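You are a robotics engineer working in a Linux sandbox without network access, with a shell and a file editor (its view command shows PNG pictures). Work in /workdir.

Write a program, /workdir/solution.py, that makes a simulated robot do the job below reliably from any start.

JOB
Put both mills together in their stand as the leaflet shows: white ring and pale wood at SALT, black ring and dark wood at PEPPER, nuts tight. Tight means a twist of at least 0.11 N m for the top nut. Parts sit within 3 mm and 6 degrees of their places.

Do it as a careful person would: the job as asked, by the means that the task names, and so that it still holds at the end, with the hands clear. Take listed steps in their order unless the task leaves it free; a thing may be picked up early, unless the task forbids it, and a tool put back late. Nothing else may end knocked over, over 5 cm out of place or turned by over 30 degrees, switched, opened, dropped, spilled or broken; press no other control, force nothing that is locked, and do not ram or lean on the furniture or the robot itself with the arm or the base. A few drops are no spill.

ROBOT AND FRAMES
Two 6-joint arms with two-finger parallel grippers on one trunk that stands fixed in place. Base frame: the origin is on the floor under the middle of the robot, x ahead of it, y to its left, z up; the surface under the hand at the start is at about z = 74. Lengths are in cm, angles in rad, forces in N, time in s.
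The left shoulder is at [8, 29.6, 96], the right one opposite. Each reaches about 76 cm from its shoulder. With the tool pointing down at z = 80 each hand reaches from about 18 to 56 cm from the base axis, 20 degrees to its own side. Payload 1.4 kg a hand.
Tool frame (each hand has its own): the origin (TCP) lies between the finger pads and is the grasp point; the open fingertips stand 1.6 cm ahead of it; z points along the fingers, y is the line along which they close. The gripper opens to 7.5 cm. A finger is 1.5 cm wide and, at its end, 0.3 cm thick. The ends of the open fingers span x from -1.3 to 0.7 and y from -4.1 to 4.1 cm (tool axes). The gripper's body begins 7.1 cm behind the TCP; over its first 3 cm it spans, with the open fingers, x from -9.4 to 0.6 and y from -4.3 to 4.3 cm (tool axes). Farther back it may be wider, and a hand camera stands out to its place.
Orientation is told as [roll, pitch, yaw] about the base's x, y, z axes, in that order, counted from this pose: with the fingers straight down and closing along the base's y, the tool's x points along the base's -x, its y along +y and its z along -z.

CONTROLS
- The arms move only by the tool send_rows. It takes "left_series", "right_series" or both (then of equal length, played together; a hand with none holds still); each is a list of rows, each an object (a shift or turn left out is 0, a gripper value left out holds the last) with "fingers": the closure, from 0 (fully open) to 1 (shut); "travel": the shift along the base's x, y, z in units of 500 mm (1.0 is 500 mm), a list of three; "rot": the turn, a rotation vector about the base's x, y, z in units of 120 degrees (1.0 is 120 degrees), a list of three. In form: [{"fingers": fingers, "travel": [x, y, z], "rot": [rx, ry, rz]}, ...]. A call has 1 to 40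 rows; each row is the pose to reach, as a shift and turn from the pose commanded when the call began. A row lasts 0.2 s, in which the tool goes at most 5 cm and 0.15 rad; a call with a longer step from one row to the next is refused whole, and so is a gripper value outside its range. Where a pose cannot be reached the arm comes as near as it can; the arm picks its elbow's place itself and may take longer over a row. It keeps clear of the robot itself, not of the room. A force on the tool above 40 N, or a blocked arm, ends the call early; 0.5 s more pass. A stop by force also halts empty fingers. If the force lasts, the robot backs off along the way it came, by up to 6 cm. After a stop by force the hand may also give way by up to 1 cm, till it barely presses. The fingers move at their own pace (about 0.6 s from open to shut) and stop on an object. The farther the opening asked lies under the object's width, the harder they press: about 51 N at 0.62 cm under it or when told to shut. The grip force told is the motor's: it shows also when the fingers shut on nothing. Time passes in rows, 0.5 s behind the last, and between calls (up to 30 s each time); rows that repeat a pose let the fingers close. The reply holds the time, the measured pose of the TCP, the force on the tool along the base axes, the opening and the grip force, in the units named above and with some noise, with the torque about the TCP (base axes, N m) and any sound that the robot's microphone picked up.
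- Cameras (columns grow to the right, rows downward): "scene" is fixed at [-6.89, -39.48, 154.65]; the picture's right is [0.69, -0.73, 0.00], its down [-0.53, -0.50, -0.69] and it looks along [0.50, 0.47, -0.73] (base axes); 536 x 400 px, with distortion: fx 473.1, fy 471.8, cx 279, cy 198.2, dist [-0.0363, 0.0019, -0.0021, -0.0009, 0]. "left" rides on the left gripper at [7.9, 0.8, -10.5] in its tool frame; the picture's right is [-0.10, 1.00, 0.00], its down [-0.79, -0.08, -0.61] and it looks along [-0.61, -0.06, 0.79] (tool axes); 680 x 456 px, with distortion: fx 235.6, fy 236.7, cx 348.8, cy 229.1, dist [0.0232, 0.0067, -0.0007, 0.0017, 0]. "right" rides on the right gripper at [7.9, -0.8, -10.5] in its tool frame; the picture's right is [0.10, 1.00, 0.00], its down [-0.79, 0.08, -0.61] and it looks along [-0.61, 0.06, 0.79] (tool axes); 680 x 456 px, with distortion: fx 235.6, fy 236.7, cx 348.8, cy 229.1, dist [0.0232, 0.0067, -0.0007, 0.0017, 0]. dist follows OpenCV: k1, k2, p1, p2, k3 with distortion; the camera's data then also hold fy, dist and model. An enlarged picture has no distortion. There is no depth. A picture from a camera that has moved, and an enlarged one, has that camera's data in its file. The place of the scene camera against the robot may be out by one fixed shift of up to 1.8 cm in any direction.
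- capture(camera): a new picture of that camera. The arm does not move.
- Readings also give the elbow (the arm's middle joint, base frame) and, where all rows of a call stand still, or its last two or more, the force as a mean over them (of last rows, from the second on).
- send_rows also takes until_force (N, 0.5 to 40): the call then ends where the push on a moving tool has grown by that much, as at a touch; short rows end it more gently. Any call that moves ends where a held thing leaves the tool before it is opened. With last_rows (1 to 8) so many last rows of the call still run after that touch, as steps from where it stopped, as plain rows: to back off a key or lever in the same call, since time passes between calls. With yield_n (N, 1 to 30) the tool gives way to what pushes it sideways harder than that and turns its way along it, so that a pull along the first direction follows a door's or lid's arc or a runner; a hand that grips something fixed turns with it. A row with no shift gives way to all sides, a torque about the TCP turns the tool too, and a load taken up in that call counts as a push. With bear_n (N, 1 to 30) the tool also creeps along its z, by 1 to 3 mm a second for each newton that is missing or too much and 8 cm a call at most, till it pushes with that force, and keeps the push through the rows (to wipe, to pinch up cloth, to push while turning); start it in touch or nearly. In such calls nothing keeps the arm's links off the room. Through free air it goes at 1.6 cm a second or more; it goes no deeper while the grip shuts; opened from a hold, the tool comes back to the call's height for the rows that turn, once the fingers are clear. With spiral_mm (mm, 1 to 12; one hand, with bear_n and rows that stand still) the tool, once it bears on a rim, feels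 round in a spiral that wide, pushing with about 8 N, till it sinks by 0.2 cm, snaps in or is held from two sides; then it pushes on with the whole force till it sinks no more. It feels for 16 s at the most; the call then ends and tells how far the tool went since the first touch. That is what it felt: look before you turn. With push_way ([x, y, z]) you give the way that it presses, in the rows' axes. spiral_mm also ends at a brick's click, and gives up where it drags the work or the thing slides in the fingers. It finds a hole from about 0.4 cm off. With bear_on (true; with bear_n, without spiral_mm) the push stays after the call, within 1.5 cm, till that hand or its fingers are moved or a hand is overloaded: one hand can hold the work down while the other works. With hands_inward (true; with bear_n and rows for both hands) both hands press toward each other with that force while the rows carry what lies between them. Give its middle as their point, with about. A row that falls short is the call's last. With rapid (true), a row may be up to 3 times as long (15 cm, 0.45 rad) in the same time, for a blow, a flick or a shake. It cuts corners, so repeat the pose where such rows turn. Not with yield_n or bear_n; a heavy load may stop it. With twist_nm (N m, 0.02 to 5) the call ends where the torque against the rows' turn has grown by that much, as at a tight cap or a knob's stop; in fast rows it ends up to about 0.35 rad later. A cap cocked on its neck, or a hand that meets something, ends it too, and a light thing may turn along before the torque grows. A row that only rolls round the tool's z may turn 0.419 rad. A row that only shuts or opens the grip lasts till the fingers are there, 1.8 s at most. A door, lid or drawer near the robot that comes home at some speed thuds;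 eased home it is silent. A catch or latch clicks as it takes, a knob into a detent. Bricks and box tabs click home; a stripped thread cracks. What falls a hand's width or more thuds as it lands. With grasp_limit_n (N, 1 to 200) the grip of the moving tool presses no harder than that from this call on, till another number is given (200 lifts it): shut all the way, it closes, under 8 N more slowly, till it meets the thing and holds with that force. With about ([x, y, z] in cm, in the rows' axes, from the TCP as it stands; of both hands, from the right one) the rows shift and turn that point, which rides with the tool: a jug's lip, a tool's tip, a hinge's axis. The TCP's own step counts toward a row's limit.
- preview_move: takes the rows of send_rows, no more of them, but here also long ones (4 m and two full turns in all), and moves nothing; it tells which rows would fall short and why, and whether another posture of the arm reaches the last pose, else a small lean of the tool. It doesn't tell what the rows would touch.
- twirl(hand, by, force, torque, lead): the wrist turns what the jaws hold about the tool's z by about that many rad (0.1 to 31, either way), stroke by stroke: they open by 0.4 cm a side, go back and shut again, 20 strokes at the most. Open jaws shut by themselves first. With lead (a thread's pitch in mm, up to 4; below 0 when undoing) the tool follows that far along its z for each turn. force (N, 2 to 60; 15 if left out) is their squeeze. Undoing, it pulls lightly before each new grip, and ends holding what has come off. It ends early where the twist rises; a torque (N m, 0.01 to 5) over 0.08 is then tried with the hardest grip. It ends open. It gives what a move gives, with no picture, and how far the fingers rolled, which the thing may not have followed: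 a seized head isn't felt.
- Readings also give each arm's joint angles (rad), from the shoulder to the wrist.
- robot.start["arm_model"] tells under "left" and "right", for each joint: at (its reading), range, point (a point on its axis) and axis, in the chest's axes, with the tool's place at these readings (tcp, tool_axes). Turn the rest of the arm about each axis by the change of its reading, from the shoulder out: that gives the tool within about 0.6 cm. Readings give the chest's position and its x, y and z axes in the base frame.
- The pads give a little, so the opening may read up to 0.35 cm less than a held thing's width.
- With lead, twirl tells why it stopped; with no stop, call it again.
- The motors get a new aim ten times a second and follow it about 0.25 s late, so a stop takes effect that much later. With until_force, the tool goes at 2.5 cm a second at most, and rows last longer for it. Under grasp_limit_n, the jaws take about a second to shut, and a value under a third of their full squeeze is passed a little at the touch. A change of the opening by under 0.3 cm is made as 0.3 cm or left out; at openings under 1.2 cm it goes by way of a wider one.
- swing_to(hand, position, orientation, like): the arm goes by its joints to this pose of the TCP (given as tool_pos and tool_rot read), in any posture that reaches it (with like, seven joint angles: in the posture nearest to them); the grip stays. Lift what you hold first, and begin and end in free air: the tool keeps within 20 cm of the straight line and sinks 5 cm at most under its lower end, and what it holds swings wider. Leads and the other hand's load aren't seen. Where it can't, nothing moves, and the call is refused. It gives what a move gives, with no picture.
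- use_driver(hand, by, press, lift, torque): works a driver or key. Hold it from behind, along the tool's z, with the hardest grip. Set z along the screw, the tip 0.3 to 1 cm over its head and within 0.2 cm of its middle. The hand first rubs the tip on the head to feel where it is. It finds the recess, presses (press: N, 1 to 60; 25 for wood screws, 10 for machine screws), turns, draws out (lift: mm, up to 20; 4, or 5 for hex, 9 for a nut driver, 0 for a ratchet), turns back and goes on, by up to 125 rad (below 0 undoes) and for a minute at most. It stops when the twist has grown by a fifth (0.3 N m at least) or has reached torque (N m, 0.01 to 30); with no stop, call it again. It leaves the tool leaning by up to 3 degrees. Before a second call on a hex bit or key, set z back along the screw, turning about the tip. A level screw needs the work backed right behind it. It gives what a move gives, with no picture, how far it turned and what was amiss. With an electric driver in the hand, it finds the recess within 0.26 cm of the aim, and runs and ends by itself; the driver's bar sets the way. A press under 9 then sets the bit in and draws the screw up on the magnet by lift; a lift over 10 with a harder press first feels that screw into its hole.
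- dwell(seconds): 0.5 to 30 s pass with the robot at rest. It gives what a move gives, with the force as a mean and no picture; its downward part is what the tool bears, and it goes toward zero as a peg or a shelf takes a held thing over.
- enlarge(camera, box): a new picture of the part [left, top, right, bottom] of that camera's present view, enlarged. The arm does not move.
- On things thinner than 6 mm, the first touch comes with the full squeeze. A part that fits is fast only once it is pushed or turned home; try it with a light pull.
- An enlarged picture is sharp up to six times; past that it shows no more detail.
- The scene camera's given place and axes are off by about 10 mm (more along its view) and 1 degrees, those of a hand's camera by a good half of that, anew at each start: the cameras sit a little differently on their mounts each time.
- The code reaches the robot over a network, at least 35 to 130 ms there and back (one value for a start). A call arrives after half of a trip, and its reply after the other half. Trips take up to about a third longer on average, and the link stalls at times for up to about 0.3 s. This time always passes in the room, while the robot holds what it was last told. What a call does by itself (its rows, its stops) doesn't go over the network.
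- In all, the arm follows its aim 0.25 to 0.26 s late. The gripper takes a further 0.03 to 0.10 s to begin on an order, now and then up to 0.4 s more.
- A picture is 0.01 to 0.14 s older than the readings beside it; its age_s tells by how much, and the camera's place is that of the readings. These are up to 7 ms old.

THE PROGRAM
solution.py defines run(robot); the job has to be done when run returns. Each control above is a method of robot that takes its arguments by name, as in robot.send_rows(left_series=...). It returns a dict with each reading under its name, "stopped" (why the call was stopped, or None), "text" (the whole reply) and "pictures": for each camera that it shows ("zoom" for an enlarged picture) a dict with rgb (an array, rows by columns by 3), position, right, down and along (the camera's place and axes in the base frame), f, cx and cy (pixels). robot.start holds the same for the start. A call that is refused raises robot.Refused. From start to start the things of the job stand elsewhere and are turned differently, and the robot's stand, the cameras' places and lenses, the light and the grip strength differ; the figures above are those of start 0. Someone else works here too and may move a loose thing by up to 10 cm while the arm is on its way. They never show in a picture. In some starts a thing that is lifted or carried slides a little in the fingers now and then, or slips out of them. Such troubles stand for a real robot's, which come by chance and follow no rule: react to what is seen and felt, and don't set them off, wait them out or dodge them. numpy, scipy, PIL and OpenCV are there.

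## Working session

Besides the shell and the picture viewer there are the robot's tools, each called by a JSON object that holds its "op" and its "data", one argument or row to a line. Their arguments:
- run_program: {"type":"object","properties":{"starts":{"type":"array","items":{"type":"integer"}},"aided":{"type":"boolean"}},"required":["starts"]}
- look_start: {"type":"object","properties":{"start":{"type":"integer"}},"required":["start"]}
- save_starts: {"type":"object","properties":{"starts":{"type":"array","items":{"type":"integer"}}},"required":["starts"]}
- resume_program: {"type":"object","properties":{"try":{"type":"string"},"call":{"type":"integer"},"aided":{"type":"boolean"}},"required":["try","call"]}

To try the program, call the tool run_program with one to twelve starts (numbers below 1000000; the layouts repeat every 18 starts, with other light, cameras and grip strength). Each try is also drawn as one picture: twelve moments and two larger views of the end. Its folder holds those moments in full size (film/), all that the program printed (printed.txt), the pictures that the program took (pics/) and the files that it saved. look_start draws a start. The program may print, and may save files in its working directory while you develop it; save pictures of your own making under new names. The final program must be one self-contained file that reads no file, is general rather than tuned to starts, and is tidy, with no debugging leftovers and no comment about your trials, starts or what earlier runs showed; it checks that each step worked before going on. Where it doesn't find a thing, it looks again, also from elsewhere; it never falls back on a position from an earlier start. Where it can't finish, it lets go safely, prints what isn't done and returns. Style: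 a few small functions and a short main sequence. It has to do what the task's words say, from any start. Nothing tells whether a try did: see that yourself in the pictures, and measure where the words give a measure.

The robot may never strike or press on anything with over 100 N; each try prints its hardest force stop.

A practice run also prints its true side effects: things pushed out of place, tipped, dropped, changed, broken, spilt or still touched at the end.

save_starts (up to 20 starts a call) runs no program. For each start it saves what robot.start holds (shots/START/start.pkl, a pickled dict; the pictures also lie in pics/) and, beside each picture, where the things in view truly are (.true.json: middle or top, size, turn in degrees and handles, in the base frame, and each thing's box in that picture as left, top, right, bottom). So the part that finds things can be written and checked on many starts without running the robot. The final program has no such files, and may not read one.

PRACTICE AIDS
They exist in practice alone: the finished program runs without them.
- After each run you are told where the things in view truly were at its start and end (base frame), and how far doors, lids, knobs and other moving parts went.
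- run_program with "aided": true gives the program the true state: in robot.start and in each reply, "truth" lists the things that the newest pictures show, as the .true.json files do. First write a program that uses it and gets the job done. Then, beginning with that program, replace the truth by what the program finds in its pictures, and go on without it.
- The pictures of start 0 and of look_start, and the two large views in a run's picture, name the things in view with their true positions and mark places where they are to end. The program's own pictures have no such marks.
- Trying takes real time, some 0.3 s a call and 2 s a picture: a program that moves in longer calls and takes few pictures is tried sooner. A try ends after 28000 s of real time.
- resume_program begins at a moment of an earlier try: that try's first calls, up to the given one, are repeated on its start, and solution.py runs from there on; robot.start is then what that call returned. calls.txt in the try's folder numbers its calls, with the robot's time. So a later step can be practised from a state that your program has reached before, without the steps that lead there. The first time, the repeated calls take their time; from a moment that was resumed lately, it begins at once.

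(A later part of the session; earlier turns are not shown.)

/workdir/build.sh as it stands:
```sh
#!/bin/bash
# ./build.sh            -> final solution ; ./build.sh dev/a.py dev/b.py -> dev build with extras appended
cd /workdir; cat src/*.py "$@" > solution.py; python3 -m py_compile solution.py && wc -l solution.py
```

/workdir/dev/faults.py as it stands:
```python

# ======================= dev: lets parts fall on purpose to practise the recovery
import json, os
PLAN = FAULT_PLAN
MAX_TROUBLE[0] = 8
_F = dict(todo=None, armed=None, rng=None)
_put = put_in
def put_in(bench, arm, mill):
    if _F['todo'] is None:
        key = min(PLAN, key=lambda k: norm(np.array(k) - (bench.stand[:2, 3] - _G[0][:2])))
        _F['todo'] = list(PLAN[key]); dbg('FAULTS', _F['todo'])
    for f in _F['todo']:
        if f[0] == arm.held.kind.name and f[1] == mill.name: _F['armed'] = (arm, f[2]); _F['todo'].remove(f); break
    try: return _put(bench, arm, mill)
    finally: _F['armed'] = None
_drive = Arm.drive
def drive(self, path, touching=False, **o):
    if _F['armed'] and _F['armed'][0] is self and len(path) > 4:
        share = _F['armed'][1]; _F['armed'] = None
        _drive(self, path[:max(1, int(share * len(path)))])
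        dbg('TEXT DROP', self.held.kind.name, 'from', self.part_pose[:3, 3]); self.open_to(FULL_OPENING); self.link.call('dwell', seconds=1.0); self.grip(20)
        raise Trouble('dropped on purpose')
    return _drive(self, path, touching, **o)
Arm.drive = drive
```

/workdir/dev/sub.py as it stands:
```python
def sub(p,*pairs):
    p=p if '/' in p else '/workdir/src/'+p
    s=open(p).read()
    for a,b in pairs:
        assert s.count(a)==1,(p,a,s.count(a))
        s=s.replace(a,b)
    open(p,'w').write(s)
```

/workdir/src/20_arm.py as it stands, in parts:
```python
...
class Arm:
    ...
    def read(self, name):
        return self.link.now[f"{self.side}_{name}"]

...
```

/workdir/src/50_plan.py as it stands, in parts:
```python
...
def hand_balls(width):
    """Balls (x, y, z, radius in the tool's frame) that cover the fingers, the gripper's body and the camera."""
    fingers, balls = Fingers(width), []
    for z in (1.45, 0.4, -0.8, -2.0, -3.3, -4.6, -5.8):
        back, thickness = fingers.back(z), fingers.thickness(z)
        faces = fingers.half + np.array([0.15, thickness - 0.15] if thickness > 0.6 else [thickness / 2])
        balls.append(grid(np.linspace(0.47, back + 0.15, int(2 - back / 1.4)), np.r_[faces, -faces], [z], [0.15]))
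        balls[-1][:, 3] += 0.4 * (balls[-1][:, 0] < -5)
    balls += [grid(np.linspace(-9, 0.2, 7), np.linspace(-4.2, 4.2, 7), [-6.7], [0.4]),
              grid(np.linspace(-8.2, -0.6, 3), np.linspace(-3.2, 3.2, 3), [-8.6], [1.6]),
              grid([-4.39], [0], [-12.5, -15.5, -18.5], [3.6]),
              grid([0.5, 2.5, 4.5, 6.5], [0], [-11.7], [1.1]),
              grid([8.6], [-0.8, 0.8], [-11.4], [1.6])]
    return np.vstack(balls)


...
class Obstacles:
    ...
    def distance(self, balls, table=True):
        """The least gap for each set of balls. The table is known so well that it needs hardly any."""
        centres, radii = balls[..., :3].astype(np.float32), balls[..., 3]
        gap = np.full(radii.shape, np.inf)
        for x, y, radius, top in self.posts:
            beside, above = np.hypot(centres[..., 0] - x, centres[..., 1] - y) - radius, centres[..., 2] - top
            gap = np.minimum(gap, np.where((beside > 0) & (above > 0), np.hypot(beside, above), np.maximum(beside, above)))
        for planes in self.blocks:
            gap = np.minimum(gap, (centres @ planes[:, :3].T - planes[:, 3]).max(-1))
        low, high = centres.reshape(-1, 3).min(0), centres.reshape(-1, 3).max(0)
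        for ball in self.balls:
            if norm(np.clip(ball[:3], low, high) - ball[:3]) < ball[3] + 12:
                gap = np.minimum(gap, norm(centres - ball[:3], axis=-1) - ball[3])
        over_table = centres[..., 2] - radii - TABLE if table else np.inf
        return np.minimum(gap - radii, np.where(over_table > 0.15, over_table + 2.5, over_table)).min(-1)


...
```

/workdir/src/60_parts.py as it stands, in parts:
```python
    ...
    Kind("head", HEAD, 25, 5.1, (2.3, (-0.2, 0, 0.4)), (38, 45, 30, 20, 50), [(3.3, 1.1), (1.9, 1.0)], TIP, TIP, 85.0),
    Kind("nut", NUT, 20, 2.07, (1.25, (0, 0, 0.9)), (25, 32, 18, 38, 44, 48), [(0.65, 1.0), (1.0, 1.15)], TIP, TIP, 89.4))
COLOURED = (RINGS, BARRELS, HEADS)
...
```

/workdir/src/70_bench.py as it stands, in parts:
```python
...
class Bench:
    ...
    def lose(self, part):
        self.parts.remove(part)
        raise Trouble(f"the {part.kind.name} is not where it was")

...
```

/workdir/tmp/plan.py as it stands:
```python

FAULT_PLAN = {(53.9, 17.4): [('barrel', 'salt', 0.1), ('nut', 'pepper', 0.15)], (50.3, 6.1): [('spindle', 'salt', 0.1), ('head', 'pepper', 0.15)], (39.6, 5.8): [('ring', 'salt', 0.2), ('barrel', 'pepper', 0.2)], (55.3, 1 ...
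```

```bash
cd /workdir && python3 - <<'EOF'
exec(open('/workdir/dev/sub.py').read())
sub('60_parts.py',('(25, 32, 18, 38, 44, 48)','(25, 32, 18, 38, 44, 48, 60, 70)'))
sub('50_plan.py',('+= 0.4 * (balls','+= 0.3 * (balls'))
EOF
(OMP_NUM_THREADS=1 timeout 400 python3 dev/t_mc.py 3000 16 nut > tmp/mc1.txt 2>&1 &) ; OMP_NUM_THREADS=1 timeout 400 python3 dev/t_mc.py 4000 16 nut > tmp/mc2.txt 2>&1; sleep 20; cat tmp/mc1.txt tmp/mc2.txt | cut -c1-170
```

```text
3000 4 nut [ 45. -30.] ax[0.3 0.9 0. ] reach 39 room 22.9 r1.2/70(4.6) ok 0s
3001 13 nut [ 39. -67.] ax[-1.  -0.1  0. ] reach 50 room 12.2 r1.2/45f(4.6) l1.3/60(4.3) ok 25s
3002 16 nut [ 47. -33.] ax[1. 0. 0.] reach 41 room 23.2 r1.2/90(4.7) r1.2/70(4.9) ok 29s
3003 9 nut [70.  8.] ax[-0.4 -0.9  0. ] reach 68 room 2.3 STUCK 11s
3004 13 nut [ 47. -57.] ax[ 0. -0. -1.] reach 49 room 6.7 STUCK 25s
3005 17 nut [38.  9.] ax[0. 0. 1.] reach 38 room 10.9 r1.2/25(5.6) ok 1s
3006 11 nut [44. -8.] ax[-1.   0.2  0. ] reach 44 room 10.6 r1.2/45f(4.7) l1.3/60(4.8) ok 30s
3007 9 nut [43. 26.] ax[-0.8 -0.1 -0.6] reach 37 room 1.7 l1.0/76f(3.4) l1.3/60(4.4) ok 25s
3008 4 nut [67.  5.] ax[0.2 1.  0. ] reach 66 room 3.5 STUCK 0s
4000 6 nut [54. -9.] ax[ 0.  0. -1.] reach 52 room 5.8 STUCK 28s
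4001 9 nut [41. 26.] ax[-0.6 -0.8  0. ] reach 35 room 3.4 l1.3/60(3.9) ok 1s
4003 11 nut [ 50. -25.] ax[-1.  -0.2  0. ] reach 45 room 20.7 r1.2/90f(4.2) l1.2/70(4.9) ok 28s
4004 4 nut [56. 24.] ax[0. 0. 1.] reach 50 room 6.2 l1.3/48(5.1) ok 1s
4005 6 nut [66. 35.] ax[-0.7  0.7  0. ] reach 60 room 9.6 l1.3/60(3.5) ok 0s
4006 12 nut [48. 25.] ax[0. 0. 1.] reach 42 room 21.9 l1.2/25(5.6) ok 1s
4007 22 nut [ 50. -25.] ax[-0. -0. -1.] reach 45 room 18.7 STUCK 26s
4008 2 nut [35. -8.] ax[ 1. -0.  0.] reach 37 room 8.1 r1.2/70(4.0) ok 1s
4009 4 nut [ 50. -14.] ax[-0. -1.  0.] reach 46 room 7.4 r1.3/60(4.0) ok 0s
4010 16 nut [26. -6.] ax[ 0.5 -0.9  0. ] reach 31 room 8.7 r1.3/60(4.3) ok 1s
4011 16 nut [ 49. -31.] ax[-0.3  0.8 -0.6] reach 43 room 20.5 r0.7/76f(4.1) l1.3/60(4.9) ok 27s
4012 6 nut [73. 29.] ax[ 0.7 -0.7  0. ] reach 67 room 2.5 STUCK 0s
4013 16 nut [ 38. -40.] ax[0.9 0.4 0. ] reach 34 room 20.6 r1.2/70(4.9) ok 0s
4014 1 nut [54. -6.] ax[-0.8  0.  -0.6] reach 53 room 5.6 r0.7/105f(4.2) r1.3/60(4.5) ok 31s
4015 16 nut [64. 28.] ax[0.1 1.  0. ] reach 58 room 9.5 STUCK 0s
```

```bash
cd /workdir && python3 - <<'EOF'
exec(open('/workdir/dev/sub.py').read())
sub('50_plan.py',('''        balls[-1][:, 3] += 0.3 * (balls[-1][:, 0] < -5)
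''',''),('over_table + 2.5','over_table + 2.0'))
EOF
(for s in 3004 4000 3001 3002; do OMP_NUM_THREADS=1 timeout 200 python3 dev/t_mc.py $s 1 nut; done > tmp/mc1.txt 2>&1 &) ; for s in 4007 4003 4011 3007; do OMP_NUM_THREADS=1 timeout 200 python3 dev/t_mc.py $s 1 nut; done > tmp/mc2.txt 2>&1; sleep 25; cat tmp/mc1.txt tmp/mc2.txt | cut -c1-170; ./build.sh
```

```text
3004 13 nut [ 47. -57.] ax[ 0. -0. -1.] reach 49 room 6.7 r0.6/128f(4.0) r1.3/60(4.3) ok 24s
4000 6 nut [54. -9.] ax[ 0.  0. -1.] reach 52 room 5.8 l0.6/128f(3.9) l1.3/60(4.3) ok 28s
3001 13 nut [ 39. -67.] ax[-1.  -0.1  0. ] reach 50 room 12.2 r1.2/45f(4.3) l1.3/60(4.0) ok 24s
3002 16 nut [ 47. -33.] ax[1. 0. 0.] reach 41 room 23.2 r1.2/90(4.6) r1.2/70(4.6) ok 28s
4007 22 nut [ 50. -25.] ax[-0. -0. -1.] reach 45 room 18.7 r0.6/128f(3.8) r1.2/70(4.2) ok 25s
4003 11 nut [ 50. -25.] ax[-1.  -0.2  0. ] reach 45 room 20.7 r1.2/90f(4.1) l1.2/70(4.6) ok 27s
4011 16 nut [ 49. -31.] ax[-0.3  0.8 -0.6] reach 43 room 20.5 r0.7/76f(4.1) l1.3/60(4.6) ok 26s
3007 9 nut [43. 26.] ax[-0.8 -0.1 -0.6] reach 37 room 1.7 l1.0/76f(3.4) l1.3/60(4.4) ok 24s
2091 solution.py
```

```bash
cd /workdir && cat dev/plan.py && python3 dev/plan.py '9:' '11:' '13:' '14:' '4:' '3:nut/salt/0.2' '5:nut/salt/0.25,nut/pepper/0.15' '8:nut/pepper/0.2' '15:nut/salt/0.15,nut/pepper/0.2' '16:nut/salt/0.3' '17:nut/pepper/0.25' '1:nut/salt/0.2,head/pepper/0.2' && ./build.sh dev/hooks.py tmp/plan.py dev/faults.py && python3 dev/fake.py 13 30 2>&1 | tail -3 | cut -c1-200; rm -rf tmp/src_024; cp -r src tmp/src_024; df -h /workdir | tail -1
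```

```text
"""python3 dev/plan.py 'N:kind/mill/share,...' ... -> tmp/plan.py"""
import sys,json
P={}
for a in sys.argv[1:]:
    n,f=a.split(':'); st=[t for t in json.load(open(f'/workdir/shots/{int(n)%18}/pics/000_scene.true.json'))['things'] if 'stand' in t['name']][0]
    P[tuple(st['centre'][:2])]=[(k,m,float(s)) for k,m,s in (x.split('/') for x in f.split(',') if x)]
open('/workdir/tmp/plan.py','w').write(f'\nFAULT_PLAN = {P}\n')
2257 solution.py
The salt mill lacks: barrel, head, nut, tightening.
The pepper mill lacks: barrel, head, nut, tightening.
clock 1076.4000000000008
/dev/vda        252G  8.1G   74G  10% /
```

```bash
cd /workdir && cat dev/fake.py | head -60; python3 dev/fake.py 13 30 2>&1 | tail -14 | cut -c1-200; ls log.txt tmp/log.txt 2>/dev/null
```

```text
"""Kinematic stand-in for the robot: checks that a program runs (no physics, blank pictures, all fits succeed)."""
import pickle,json,numpy as np,sys,os
from scipy.spatial.transform import Rotation as Rot
class Fake:
    class Refused(Exception): pass
    def __init__(s,n):
        s.start=pickle.load(open(f'/workdir/shots/{n}/start.pkl','rb')); s.start['truth']=json.load(open(f'/workdir/shots/{n}/pics/000_scene.true.json'))['things']
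        s.r={k:v for k,v in s.start.items() if k!='pictures'}; s.strokes=0; s.r['stopped']=None; s.r['text']=''
    def send_rows(s,left_series=None,right_series=None,**k):
        for h,rows in (('left',left_series),('right',right_series)):
            if not rows: continue
            assert len(rows)<=40
            t=np.array([[0]*3]+[r['travel'] for r in rows])*50; w=Rot.from_rotvec(np.array([[0]*3]+[r['rot'] for r in rows])*np.radians(120))
            assert np.linalg.norm(np.diff(t,axis=0),axis=1).max()<5 and (w[1:]*w[:-1].inv()).magnitude().max()<0.15
            s.r[h+'_tool_pos']=list(s.r[h+'_tool_pos']+t[-1]); s.r[h+'_tool_rot']=list((w[-1]*Rot.from_euler('xyz',s.r[h+'_tool_rot'])).as_euler('xyz'))
            if 'fingers' in rows[-1]: s.r[h+'_width']=(2.07 if abs(s.r[h+'_width']-3.6)<.01 else s.r[h+'_width']-2.4) if 'grasp_limit_n' in k else 7.5*(1-rows[-1]['fingers'])
            s.r['clock']+=0.2*len(rows)+.5
        s.strokes+='twist_nm' in k
        return dict(s.r,pictures={},stopped='the torque grew' if 'twist_nm' in k and s.strokes%4 in (0,3) else None)
    def dwell(s,seconds): return dict(s.r,pictures={})
    def enlarge(s,camera,box):
        p=dict(s.start['pictures'][camera]); z=680/(box[2]-box[0]); p.update(f=p['f']*z,cx=(p['cx']-box[0])*z,cy=(p['cy']-box[1])*z)
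        return dict(s.r,pictures={'zoom':p})
os.makedirs('/workdir/tmp/fake',exist_ok=True); os.chdir('/workdir/tmp/fake'); n=int(sys.argv[1])
g={}; exec(compile(open('/workdir/solution.py').read(),'solution.py','exec'),g); R=Fake(n)
def fit(self,view,shape,T,cov,hiders=()): self.pose,self.cov,self.quality,self.visible=T,cov*.01,.9-(.3*(np.random.rand()>.15) if shape is g['SPINDLE'].foot else 0),1.
g['_fit']=fit; g['lead']=lambda side,q,trend:0*q
st=[t for t in R.start['truth'] if 'stand' in t['name']][0]
def find_stand(b):
    return b.arms[0],g['upright']([*st['centre'][:2],76],np.radians(st['yaw']))
g['find_stand']=find_stand; g['Calibration'].solve=lambda s:None
def gather(b,views,fallen):
    if fallen: return
    M=pickle.load(open('/workdir/tmp/maps.pkl','rb'))
    if n in M: b.table,b.leaflet=M[n]
    else: b.table=b.table*0+1; b.leaflet=g['block'](g['shift'](200,0,74),(20,100,27)) if n!=13 else g['block'](g['upright']([73.7,-50.4,87],np.radians(-38)),(10,21.5,14))
    for k in g['KINDS']:
        for i,t in enumerate([t for t in R.start['truth'] if k.name in t['name']]):
            P=g['upright']([*t['centre'][:2],74],np.radians(t['yaw']))
            if t['tilt']>20: P=g['upright']([*t['centre'][:2],0],np.radians(float(sys.argv[2])))@k.shape.lying()
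            b.parts.append(g['Part'](k,bool(i) if k in g['COLOURED'] else None,P))
g['gather']=gather; gap=g['gap_under_nut']; g['gap_under_nut']=lambda *a:gap(*a)*0; g['leaflet_in']=lambda bare:g['NO_LEAFLET']
g['run'](R); print('clock',R.r['clock'])
The salt mill is together and tight.
The pepper mill is together and tight.
clock 741.3000000000006
```

```bash
cd /workdir && for i in 1 2 3; do python3 dev/fake.py 13 30 > tmp/f$i.txt 2>&1; tail -3 tmp/f$i.txt | cut -c1-100; if grep -q lacks tmp/f$i.txt; then cat tmp/f$i.txt | cut -c1-150; grep "TROUBLE\|PICK\|FETCH\|Trace" tmp/fake/log.txt | cut -c1-200 | head -30; break; fi; done
```

```text
The salt mill is together and tight.
The pepper mill is together and tight.
clock 747.4000000000007
The salt mill is together and tight.
The pepper mill is together and tight.
clock 740.8000000000006
The salt mill lacks: barrel, head, nut, tightening.
The pepper mill lacks: barrel, head, nut, tightening.
clock 1082.6000000000008
Looking again: the spindle's foot was not made out.
Looking again: the nut is out of reach.
Looking again: the nut is out of reach.
Looking again: the nut is out of reach.
Looking again: the nut is out of reach.
Looking again: the nut is out of reach.
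Looking again: the nut is out of reach.
Looking again: the nut is out of reach.
The salt mill lacks: barrel, head, nut, tightening.
The pepper mill lacks: barrel, head, nut, tightening.
clock 1082.6000000000008
[  87 p 49  116.6] PICK spindle right [ 40.3 -33.6  74. ] angle 40.0 score 5.6 to None
[ 106 p 57  129.3] TROUBLE the spindle's foot was not made out @ ['add_part', 'put_in', 'put_in', 'find_square']
[ 152 p 81  173.9] PICK spindle right [ 40.3 -33.6  74. ] angle 50.0 score 4.6 to None
[ 182 p 93  204.1] PICK spindle right [ 42. -36.  74.] angle 40.0 score 5.6 to None
[ 215 p106  243.1] PICK ring right [47.4  1.8 74. ] angle 45.0 score 4.3 to None
[ 244 p113  279.9] PICK ring left [ 28.5 -17.1  74. ] angle 45.0 score 4.3 to None
[ 271 p119  314.0] FETCH [ 78.1 -18.1  74. ]
[ 277 p121  339.0] TROUBLE the nut is out of reach @ ['fetch']
[ 327 p149  422.0] FETCH [ 78.1 -18.1  74. ]
[ 333 p151  445.8] TROUBLE the nut is out of reach @ ['fetch']
[ 383 p179  526.8] FETCH [ 78.1 -18.1  74. ]
[ 389 p181  550.6] TROUBLE the nut is out of reach @ ['fetch']
[ 439 p209  631.6] FETCH [ 78.1 -18.1  74. ]
[ 445 p211  655.4] TROUBLE the nut is out of reach @ ['fetch']
[ 495 p239  736.4] FETCH [ 78.1 -18.1  74. ]
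[ 501 p241  760.2] TROUBLE the nut is out of reach @ ['fetch']
[ 551 p269  841.2] FETCH [ 78.1 -18.1  74. ]
[ 557 p271  865.0] TROUBLE the nut is out of reach @ ['fetch']
[ 607 p299  946.0] FETCH [ 78.1 -18.1  74. ]
[ 613 p301  969.8] TROUBLE the nut is out of reach @ ['fetch']
[ 663 p329 1050.8] FETCH [ 78.1 -18.1  74. ]
[ 669 p331 1074.6] TROUBLE the nut is out of reach @ ['fetch']
```

{"op": "run_program", "data": {
  "starts": [81,83,85,86,76,75,77,80,87,88,89,73],
  "aided": true
}}

```text
start 81: the program ran to its end; ended at 1357 s after 806 calls; force stops 0; side effects: none; picture: runs/024_start81/film.png
truly, at the start (base frame, cm): mill stand middle [50.5, 11.2, 75.0], turned -89.0 degrees; mill spindle middle [35.8, 26.9, 81.6], turned -131.0 degrees; grinding ring middle [42.3, -8.4, 74.8], turned 77.0 degrees; mill barrel middle [64.2, 11.3, 78.9], turned -146.0 degrees; mill head middle [67.9, -7.3, 76.2], turned 72.0 degrees; mill spindle middle [52.9, -11.7, 81.6], turned 160.0 degrees; grinding ring middle [55.7, 33.4, 74.8], turned 25.0 degrees; mill barrel middle [36.4, 18.9, 78.9], turned 140.0 degrees; mill head middle [43.7, 49.5, 76.2], turned 77.0 degrees; top nut middle [44.6, 25.9, 74.9], turned -134.0 degrees; top nut middle [70.3, 2.6, 74.9], turned -80.0 degrees
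truly, at the end (base frame, cm): mill stand middle [50.5, 11.2, 75.0], turned -89.0 degrees; mill spindle middle [51.0, 17.1, 82.8], turned -178.0 degrees; grinding ring middle [51.0, 17.1, 77.1], turned 88.0 degrees; mill barrel middle [50.9, 17.1, 80.9], turned 179.0 degrees; mill head middle [51.0, 17.1, 87.2], turned 123.0 degrees; mill spindle middle [51.1, 5.5, 82.8], turned -180.0 degrees; grinding ring middle [51.2, 5.5, 77.1], turned -2.0 degrees; mill barrel middle [51.2, 5.5, 80.9], turned 147.0 degrees; mill head middle [51.2, 5.5, 87.2], turned 25.0 degrees; top nut middle [51.0, 17.1, 90.3], turned -86.0 degrees; top nut middle [51.1, 5.5, 90.3], turned -72.0 degrees
The salt mill is together and tight.
The pepper mill is together and tight.

start 83: the program ran to its end; ended at 1404 s after 784 calls; force stops 0; side effects: none; picture: runs/024_start83/film.png
truly, at the start (base frame, cm): mill stand middle [56.4, 13.1, 75.0], turned -101.0 degrees; mill spindle middle [68.3, 9.2, 81.6], turned 96.0 degrees; grinding ring middle [47.7, -13.9, 74.8], turned -54.0 degrees; mill barrel middle [39.1, 13.3, 78.9], turned -99.0 degrees; mill head middle [55.6, -11.9, 76.2], turned 144.0 degrees; mill spindle middle [67.8, -7.5, 81.6], turned -45.0 degrees; grinding ring middle [57.6, 29.7, 74.8], turned -57.0 degrees; mill barrel middle [43.1, -25.1, 78.9], turned 25.0 degrees; mill head middle [35.9, 41.4, 76.2], turned 93.0 degrees; top nut middle [79.7, 32.4, 74.9], turned 170.0 degrees; top nut middle [56.5, -21.8, 74.9], turned -117.0 degrees
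truly, at the end (base frame, cm): mill stand middle [56.4, 13.1, 75.0], turned -101.0 degrees; mill spindle middle [58.1, 18.7, 82.8], turned 82.0 degrees; grinding ring middle [58.1, 18.7, 77.1], turned -34.0 degrees; mill barrel middle [58.2, 18.7, 80.9], turned -88.0 degrees; mill head middle [58.1, 18.7, 87.2], turned 171.0 degrees; grinding ring middle [56.0, 7.3, 77.1], turned -61.0 degrees; mill barrel middle [56.0, 7.3, 80.9], turned 41.0 degrees; mill head middle [56.0, 7.4, 87.2], turned 21.0 degrees; top nut middle [58.1, 18.7, 90.3], turned 152.0 degrees; top nut middle [55.9, 7.3, 90.3], turned -96.0 degrees
The salt mill is together and tight.
The pepper mill is together and tight.

start 85: the program ran to its end; ended at 1477 s after 780 calls; force stops 0; side effects: none; picture: runs/024_start85/film.png
truly, at the start (base frame, cm): mill stand middle [46.1, -23.1, 75.0], turned 125.0 degrees; mill spindle middle [40.3, -33.5, 81.6], turned 88.0 degrees; grinding ring middle [28.5, -17.1, 74.8], turned -19.0 degrees; mill barrel middle [66.7, -18.1, 78.9], turned 173.0 degrees; mill head middle [41.6, -49.4, 76.2], turned -112.0 degrees; mill spindle middle [22.7, -45.0, 81.6], turned 54.0 degrees; grinding ring middle [47.4, 1.8, 74.8], turned 100.0 degrees; mill barrel middle [13.6, -56.7, 76.5], turned -174.0 degrees; mill head middle [56.6, -8.6, 76.2], turned -67.0 degrees; top nut middle [78.1, -18.1, 74.9], turned -116.0 degrees; top nut middle [46.8, -62.8, 74.9], turned -135.0 degrees
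truly, at the end (base frame, cm): mill stand middle [46.1, -23.1, 75.0], turned 125.0 degrees; mill spindle middle [48.9, -28.1, 82.8], turned 127.0 degrees; grinding ring middle [49.0, -28.1, 77.1], turned -81.0 degrees; mill barrel middle [48.9, -28.1, 80.9], turned 164.0 degrees; mill head middle [49.0, -28.1, 87.2], turned -83.0 degrees; mill spindle middle [42.3, -18.6, 82.8], turned -144.0 degrees; grinding ring middle [42.3, -18.7, 77.1], turned 88.0 degrees; mill barrel middle [42.3, -18.7, 80.9], turned 127.0 degrees; mill head middle [42.3, -18.6, 87.2], turned -54.0 degrees; top nut middle [42.3, -18.6, 90.3], turned -82.0 degrees; top nut middle [48.9, -28.1, 90.3], turned -117.0 degrees
The salt mill is together and tight.
The pepper mill is together and tight.

start 86: the program ran to its end; ended at 1404 s after 817 calls; force stops 0; side effects: none; picture: runs/024_start86/film.png
truly, at the start (base frame, cm): mill stand middle [59.7, 3.6, 75.0], turned -93.0 degrees; mill spindle middle [50.2, 35.7, 81.6], turned 146.0 degrees; grinding ring middle [46.3, -8.1, 74.8], turned 45.0 degrees; mill barrel middle [57.9, 30.7, 78.9], turned 108.0 degrees; mill head middle [36.8, -24.1, 76.2], turned 133.0 degrees; mill spindle middle [37.5, 10.3, 81.6], turned -143.0 degrees; grinding ring middle [43.9, 21.9, 74.8], turned 102.0 degrees; mill barrel middle [53.9, -21.9, 78.9], turned -18.0 degrees; mill head middle [34.1, 18.8, 76.2], turned -27.0 degrees; top nut middle [45.6, 30.0, 74.9], turned -172.0 degrees; top nut middle [73.7, -7.2, 74.9], turned -147.0 degrees
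truly, at the end (base frame, cm): mill stand middle [59.7, 3.6, 75.0], turned -93.0 degrees; mill spindle middle [59.9, -2.3, 82.8], turned 85.0 degrees; grinding ring middle [60.6, 9.3, 77.1], turned 71.0 degrees; mill barrel middle [60.6, 9.3, 80.9], turned 86.0 degrees; mill head middle [60.6, 9.4, 87.2], turned 175.0 degrees; mill spindle middle [60.6, 9.4, 82.8], turned -95.0 degrees; grinding ring middle [59.9, -2.3, 77.1], turned 124.0 degrees; mill barrel middle [60.0, -2.3, 80.9], turned -1.0 degrees; mill head middle [59.9, -2.2, 87.2], turned -66.0 degrees; top nut middle [60.6, 9.4, 90.3], turned 175.0 degrees; top nut middle [59.9, -2.3, 90.3], turned -144.0 degrees
The salt mill is together and tight.
The pepper mill is together and tight.

start 76: the program ran to its end; ended at 1393 s after 788 calls; force stops 0; side effects: none; picture: runs/024_start76/film.png
truly, at the start (base frame, cm): mill stand middle [56.9, 5.7, 75.0], turned -90.0 degrees; mill spindle middle [42.8, 35.9, 81.6], turned 163.0 degrees; grinding ring middle [43.7, -11.1, 74.8], turned 70.0 degrees; mill barrel middle [67.1, 34.1, 78.9], turned -117.0 degrees; mill head middle [75.8, -31.8, 76.2], turned 75.0 degrees; mill spindle middle [44.9, -26.4, 81.6], turned 103.0 degrees; grinding ring middle [49.2, 32.6, 74.8], turned -155.0 degrees; mill barrel middle [41.4, 13.9, 78.9], turned -104.0 degrees; mill head middle [49.9, 51.1, 76.2], turned -148.0 degrees; top nut middle [59.3, 20.3, 74.9], turned 115.0 degrees; top nut middle [52.6, -25.6, 74.9], turned -62.0 degrees
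truly, at the end (base frame, cm): mill stand middle [56.9, 5.7, 75.0], turned -90.0 degrees; mill spindle middle [57.4, 11.5, 82.8], turned 179.0 degrees; grinding ring middle [57.4, 11.5, 77.1], turned 77.0 degrees; mill barrel middle [57.5, 11.5, 80.9], turned -165.0 degrees; mill head middle [57.4, 11.5, 87.2], turned 150.0 degrees; mill spindle middle [57.5, -0.1, 82.8], turned 92.0 degrees; grinding ring middle [57.5, -0.1, 77.1], turned 177.0 degrees; mill barrel middle [57.6, -0.1, 80.9], turned -130.0 degrees; mill head middle [57.6, -0.1, 87.2], turned 163.0 degrees; top nut middle [57.4, 11.5, 90.3], turned 173.0 degrees; top nut middle [57.5, -0.1, 90.3], turned -37.0 degrees
The salt mill is together and tight.
The pepper mill is together and tight.

start 75: the program ran to its end; ended at 1507 s after 744 calls; force stops 0; side effects: none; picture: runs/024_start75/film.png
truly, at the start (base frame, cm): mill stand middle [55.2, 17.4, 75.0], turned -11.0 degrees; mill spindle middle [34.2, 48.5, 81.6], turned 54.0 degrees; grinding ring middle [34.3, 3.6, 74.8], turned 55.0 degrees; mill barrel middle [70.4, 31.6, 78.9], turned -90.0 degrees; mill head middle [51.2, -10.5, 76.2], turned -175.0 degrees; mill spindle middle [39.4, 12.3, 81.6], turned 154.0 degrees; grinding ring middle [37.0, 21.2, 74.8], turned 67.0 degrees; mill barrel middle [49.9, 3.6, 78.9], turned 162.0 degrees; mill head middle [39.0, 30.3, 76.2], turned 89.0 degrees; top nut middle [53.8, 29.9, 74.9], turned 126.0 degrees; top nut middle [62.2, -14.9, 74.9], turned -83.0 degrees
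truly, at the end (base frame, cm): mill stand middle [55.2, 17.4, 75.0], turned -11.0 degrees; mill spindle middle [61.0, 16.8, 82.8], turned -10.0 degrees; grinding ring middle [49.8, 19.0, 77.1], turned 96.0 degrees; mill barrel middle [77.2, 23.9, 76.5], turned -10.0 degrees; mill head middle [51.2, -10.5, 76.2], turned -175.0 degrees; mill spindle middle [49.7, 19.0, 82.8], turned 169.0 degrees; grinding ring middle [61.1, 16.8, 77.1], turned -15.0 degrees; mill barrel middle [49.9, 3.6, 78.9], turned 162.0 degrees; mill head middle [39.0, 30.3, 76.2], turned 89.0 degrees; top nut middle [53.8, 29.9, 74.9], turned 126.0 degrees; top nut middle [62.2, -14.9, 74.9], turned -83.0 degrees
Looking again: the ring is not properly in the hand.
Looking again: the left arm was stopped (stopped in row 1 (left hand): the held thing left the tool; the commanded pose is now the measured one).
Looking again: the left arm was stopped (stopped in row 6 (left hand): the held thing left the tool; the commanded pose is now the measured one).
Looking again: no barrel for the salt mill is within reach.
Looking again: no barrel for the salt mill is within reach.
Looking again: no barrel for the salt mill is within reach.
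Looking again: no barrel for the salt mill is within reach.
Looking again: no barrel for the salt mill is within reach.
The salt mill lacks: barrel, head, nut, tightening.
The pepper mill lacks: barrel, head, nut, tightening.

start 77: the program ran to its end; ended at 1857 s after 1001 calls; force stops 0; side effects: none; picture: runs/024_start77/film.png
truly, at the start (base frame, cm): mill stand middle [46.3, 6.1, 75.0], turned 168.0 degrees; mill spindle middle [61.5, -6.2, 81.6], turned -88.0 degrees; grinding ring middle [29.7, -2.9, 74.8], turned -74.0 degrees; mill barrel middle [49.9, 39.6, 78.9], turned -132.0 degrees; mill head middle [64.7, 8.9, 76.2], turned -74.0 degrees; mill spindle middle [64.0, -16.7, 81.6], turned -164.0 degrees; grinding ring middle [29.4, 11.7, 74.8], turned 82.0 degrees; mill barrel middle [49.4, -10.7, 78.9], turned -28.0 degrees; mill head middle [49.7, 29.7, 76.2], turned -33.0 degrees; top nut middle [60.2, 31.9, 74.9], turned 139.0 degrees; top nut middle [47.8, -36.1, 74.9], turned 105.0 degrees
truly, at the end (base frame, cm): mill stand middle [46.3, 6.1, 75.0], turned 168.0 degrees; mill spindle middle [40.5, 6.7, 82.8], turned -105.0 degrees; grinding ring middle [51.9, 4.3, 77.1], turned -102.0 degrees; mill barrel middle [52.0, 4.3, 80.9], turned 156.0 degrees; mill head middle [51.9, 4.3, 87.2], turned -70.0 degrees; grinding ring middle [40.6, 6.7, 77.1], turned 51.0 degrees; mill barrel middle [40.6, 6.7, 80.9], turned -6.0 degrees; mill head middle [40.6, 6.7, 87.2], turned -70.0 degrees; top nut middle [40.5, 6.7, 90.3], turned -34.0 degrees; top nut middle [51.8, 4.3, 90.3], turned 168.0 degrees
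Looking again: dropped on purpose.
Looking again: dropped on purpose.
Looking again: the nut is not on its spindle.
The salt mill is together and tight.
The pepper mill is together and tight.

start 80: the program ran to its end; ended at 1843 s after 1048 calls; force stops 0; side effects: none; picture: runs/024_start80/film.png
truly, at the start (base frame, cm): mill stand middle [54.0, 2.2, 75.0], turned -41.0 degrees; mill spindle middle [49.3, 18.1, 81.6], turned 61.0 degrees; grinding ring middle [35.4, -3.1, 74.8], turned -97.0 degrees; mill barrel middle [54.4, 26.0, 78.9], turned 109.0 degrees; mill head middle [34.2, 13.4, 76.2], turned 78.0 degrees; mill spindle middle [64.2, 26.3, 81.6], turned -110.0 degrees; grinding ring middle [26.8, 16.7, 74.8], turned -65.0 degrees; mill barrel middle [54.2, -31.8, 78.9], turned -160.0 degrees; mill head middle [42.9, 37.1, 76.2], turned 151.0 degrees; top nut middle [70.5, 38.7, 74.9], turned -10.0 degrees; top nut middle [59.0, -18.7, 74.9], turned -114.0 degrees
truly, at the end (base frame, cm): mill stand middle [54.0, 2.2, 75.0], turned -41.0 degrees; mill spindle middle [49.9, 6.5, 82.8], turned 49.0 degrees; grinding ring middle [49.9, 6.5, 77.1], turned -60.0 degrees; mill barrel middle [49.9, 6.5, 80.9], turned 81.0 degrees; mill head middle [50.0, 6.5, 87.2], turned 88.0 degrees; grinding ring middle [58.8, -1.2, 77.1], turned -20.0 degrees; mill barrel middle [58.8, -1.1, 80.9], turned -179.0 degrees; mill head middle [58.7, -1.1, 87.2], turned 100.0 degrees; top nut middle [49.9, 6.5, 90.3], turned -64.0 degrees; top nut middle [58.8, -1.1, 90.3], turned -106.0 degrees
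Looking again: the ring is not where it was.
Looking again: dropped on purpose.
Looking again: no nut for the pepper mill is within reach.
The salt mill is together and tight.
The pepper mill is together and tight.

start 87: the program ran to its end; ended at 2069 s after 1160 calls; force stops 0; side effects: none; picture: runs/024_start87/film.png
truly, at the start (base frame, cm): mill stand middle [50.4, 3.4, 75.0], turned 173.0 degrees; mill spindle middle [52.6, 25.2, 81.6], turned -103.0 degrees; grinding ring middle [42.9, -12.4, 74.8], turned 152.0 degrees; mill barrel middle [66.9, 21.1, 78.9], turned -99.0 degrees; mill head middle [64.1, -8.3, 76.2], turned 73.0 degrees; mill spindle middle [42.1, -29.1, 81.6], turned -22.0 degrees; grinding ring middle [29.7, 10.6, 74.8], turned 125.0 degrees; mill barrel middle [71.5, -33.6, 78.9], turned -92.0 degrees; mill head middle [49.8, 17.7, 76.2], turned -55.0 degrees; top nut middle [67.7, 41.3, 74.9], turned 159.0 degrees; top nut middle [52.0, -13.9, 74.9], turned -89.0 degrees
truly, at the end (base frame, cm): mill stand middle [50.4, 3.4, 75.0], turned 173.0 degrees; grinding ring middle [56.1, 2.2, 77.1], turned 143.0 degrees; mill barrel middle [56.2, 2.1, 80.9], turned -143.0 degrees; mill head middle [56.1, 2.1, 87.2], turned 46.0 degrees; mill spindle middle [44.6, 3.4, 82.8], turned 82.0 degrees; grinding ring middle [44.5, 3.5, 77.1], turned 98.0 degrees; mill barrel middle [44.6, 3.5, 80.9], turned -45.0 degrees; mill head middle [44.6, 3.4, 87.2], turned -83.0 degrees; top nut middle [56.1, 2.2, 90.3], turned 127.0 degrees; top nut middle [48.7, -17.2, 75.1], turned -59.0 degrees
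Looking again: the ring is not where it was.
Looking again: the left arm was stopped (stopped in row 6 (left hand): the held thing left the tool; the commanded pose is now the measured one).
Looking again: dropped on purpose.
Looking again: dropped on purpose.
Looking again: the nut is not on its spindle.
Looking again: the nut is not on its spindle.
Looking again: the nut is not on its spindle.
Looking again: the nut is not on its spindle.
The salt mill is together and tight.
The pepper mill lacks: tightening.

start 88: the program ran to its end; ended at 1501 s after 905 calls; force stops 0; side effects: none; picture: runs/024_start88/film.png
truly, at the start (base frame, cm): mill stand middle [53.4, -3.3, 75.0], turned -7.0 degrees; mill spindle middle [49.2, 15.8, 81.6], turned 160.0 degrees; grinding ring middle [29.7, -12.4, 74.8], turned -163.0 degrees; mill barrel middle [61.8, 12.6, 78.9], turned 164.0 degrees; mill head middle [52.0, -27.9, 76.2], turned 114.0 degrees; mill spindle middle [44.7, -44.9, 81.6], turned 49.0 degrees; grinding ring middle [36.6, 16.3, 74.8], turned 63.0 degrees; mill barrel middle [54.8, -19.4, 78.9], turned 75.0 degrees; mill head middle [37.2, 42.2, 76.2], turned -156.0 degrees; top nut middle [57.2, 28.0, 74.9], turned -4.0 degrees; top nut middle [44.9, -30.7, 74.9], turned -50.0 degrees
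truly, at the end (base frame, cm): mill stand middle [53.4, -3.3, 75.0], turned -7.0 degrees; mill spindle middle [47.7, -2.0, 82.8], turned 171.0 degrees; grinding ring middle [47.6, -2.0, 77.1], turned -133.0 degrees; mill barrel middle [47.6, -2.0, 80.9], turned 146.0 degrees; mill head middle [47.7, -2.0, 87.2], turned 142.0 degrees; mill spindle middle [59.3, -3.5, 82.8], turned 80.0 degrees; grinding ring middle [59.3, -3.4, 77.1], turned 47.0 degrees; mill barrel middle [59.3, -3.4, 80.9], turned 123.0 degrees; mill head middle [59.2, -3.4, 87.2], turned 119.0 degrees; top nut middle [59.3, -3.5, 90.3], turned -48.0 degrees; top nut middle [47.7, -2.0, 90.3], turned -95.0 degrees
Looking again: dropped on purpose.
The salt mill is together and tight.
The pepper mill is together and tight.

start 89: the program ran to its end; ended at 1607 s after 882 calls; force stops 0; side effects: none; picture: runs/024_start89/film.png
truly, at the start (base frame, cm): mill stand middle [49.7, -7.2, 75.0], turned 5.0 degrees; mill spindle middle [50.6, 28.6, 81.6], turned 110.0 degrees; grinding ring middle [32.9, -20.0, 74.8], turned -117.0 degrees; mill barrel middle [47.7, 38.8, 78.9], turned -30.0 degrees; mill head middle [46.2, -20.6, 76.2], turned 7.0 degrees; mill spindle middle [58.1, 5.6, 81.6], turned 13.0 degrees; grinding ring middle [46.4, 7.4, 74.8], turned -151.0 degrees; mill barrel middle [60.3, -28.2, 78.9], turned -72.0 degrees; mill head middle [66.8, 3.5, 76.2], turned 14.0 degrees; top nut middle [39.7, 11.6, 74.9], turned -73.0 degrees; top nut middle [54.0, -19.1, 74.9], turned 83.0 degrees
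truly, at the end (base frame, cm): mill stand middle [49.7, -7.2, 75.0], turned 5.0 degrees; mill spindle middle [55.4, -6.1, 82.8], turned 96.0 degrees; mill barrel middle [43.9, -7.0, 80.9], turned -89.0 degrees; mill head middle [43.8, -7.1, 87.2], turned 23.0 degrees; mill spindle middle [43.9, -7.0, 82.8], turned 2.0 degrees; grinding ring middle [55.5, -6.1, 77.1], turned -174.0 degrees; mill barrel middle [55.5, -6.0, 80.9], turned -25.0 degrees; mill head middle [55.5, -6.1, 87.2], turned 8.0 degrees; top nut middle [43.9, -7.0, 90.3], turned -114.0 degrees; top nut middle [55.4, -6.1, 90.3], turned -164.0 degrees
Looking again: dropped on purpose.
The salt mill is together and tight.
The pepper mill is together and tight.

start 73: the program ran to its end; ended at 1693 s after 917 calls; force stops 0; side effects: none; picture: runs/024_start73/film.png
truly, at the start (base frame, cm): mill stand middle [50.3, 6.1, 75.0], turned 1.0 degrees; mill spindle middle [71.5, 25.0, 81.6], turned -87.0 degrees; grinding ring middle [50.2, -9.9, 74.8], turned 173.0 degrees; mill barrel middle [65.1, 45.5, 78.9], turned -19.0 degrees; mill head middle [45.2, -25.8, 76.2], turned 160.0 degrees; mill spindle middle [68.4, 13.3, 81.6], turned -162.0 degrees; grinding ring middle [57.9, 17.2, 74.8], turned 160.0 degrees; mill barrel middle [71.1, -26.7, 78.9], turned 95.0 degrees; mill head middle [48.2, 28.5, 76.2], turned 53.0 degrees; top nut middle [54.7, 36.4, 74.9], turned 122.0 degrees; top nut middle [60.9, -8.1, 74.9], turned 140.0 degrees
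truly, at the end (base frame, cm): mill stand middle [50.3, 6.1, 75.0], turned 1.0 degrees; grinding ring middle [44.5, 6.7, 77.1], turned -177.0 degrees; mill barrel middle [44.6, 6.6, 80.9], turned -63.0 degrees; mill head middle [44.5, 6.6, 87.2], turned -166.0 degrees; mill spindle middle [44.5, 6.6, 82.8], turned -178.0 degrees; grinding ring middle [56.1, 6.7, 77.1], turned 121.0 degrees; mill barrel middle [56.2, 6.6, 80.9], turned 164.0 degrees; mill head middle [56.1, 6.7, 87.2], turned -133.0 degrees; top nut middle [44.5, 6.6, 90.3], turned 58.0 degrees; top nut middle [56.1, 6.8, 90.3], turned 158.0 degrees
Looking again: dropped on purpose.
Looking again: dropped on purpose.
The salt mill is together and tight.
The pepper mill is together and tight.
```

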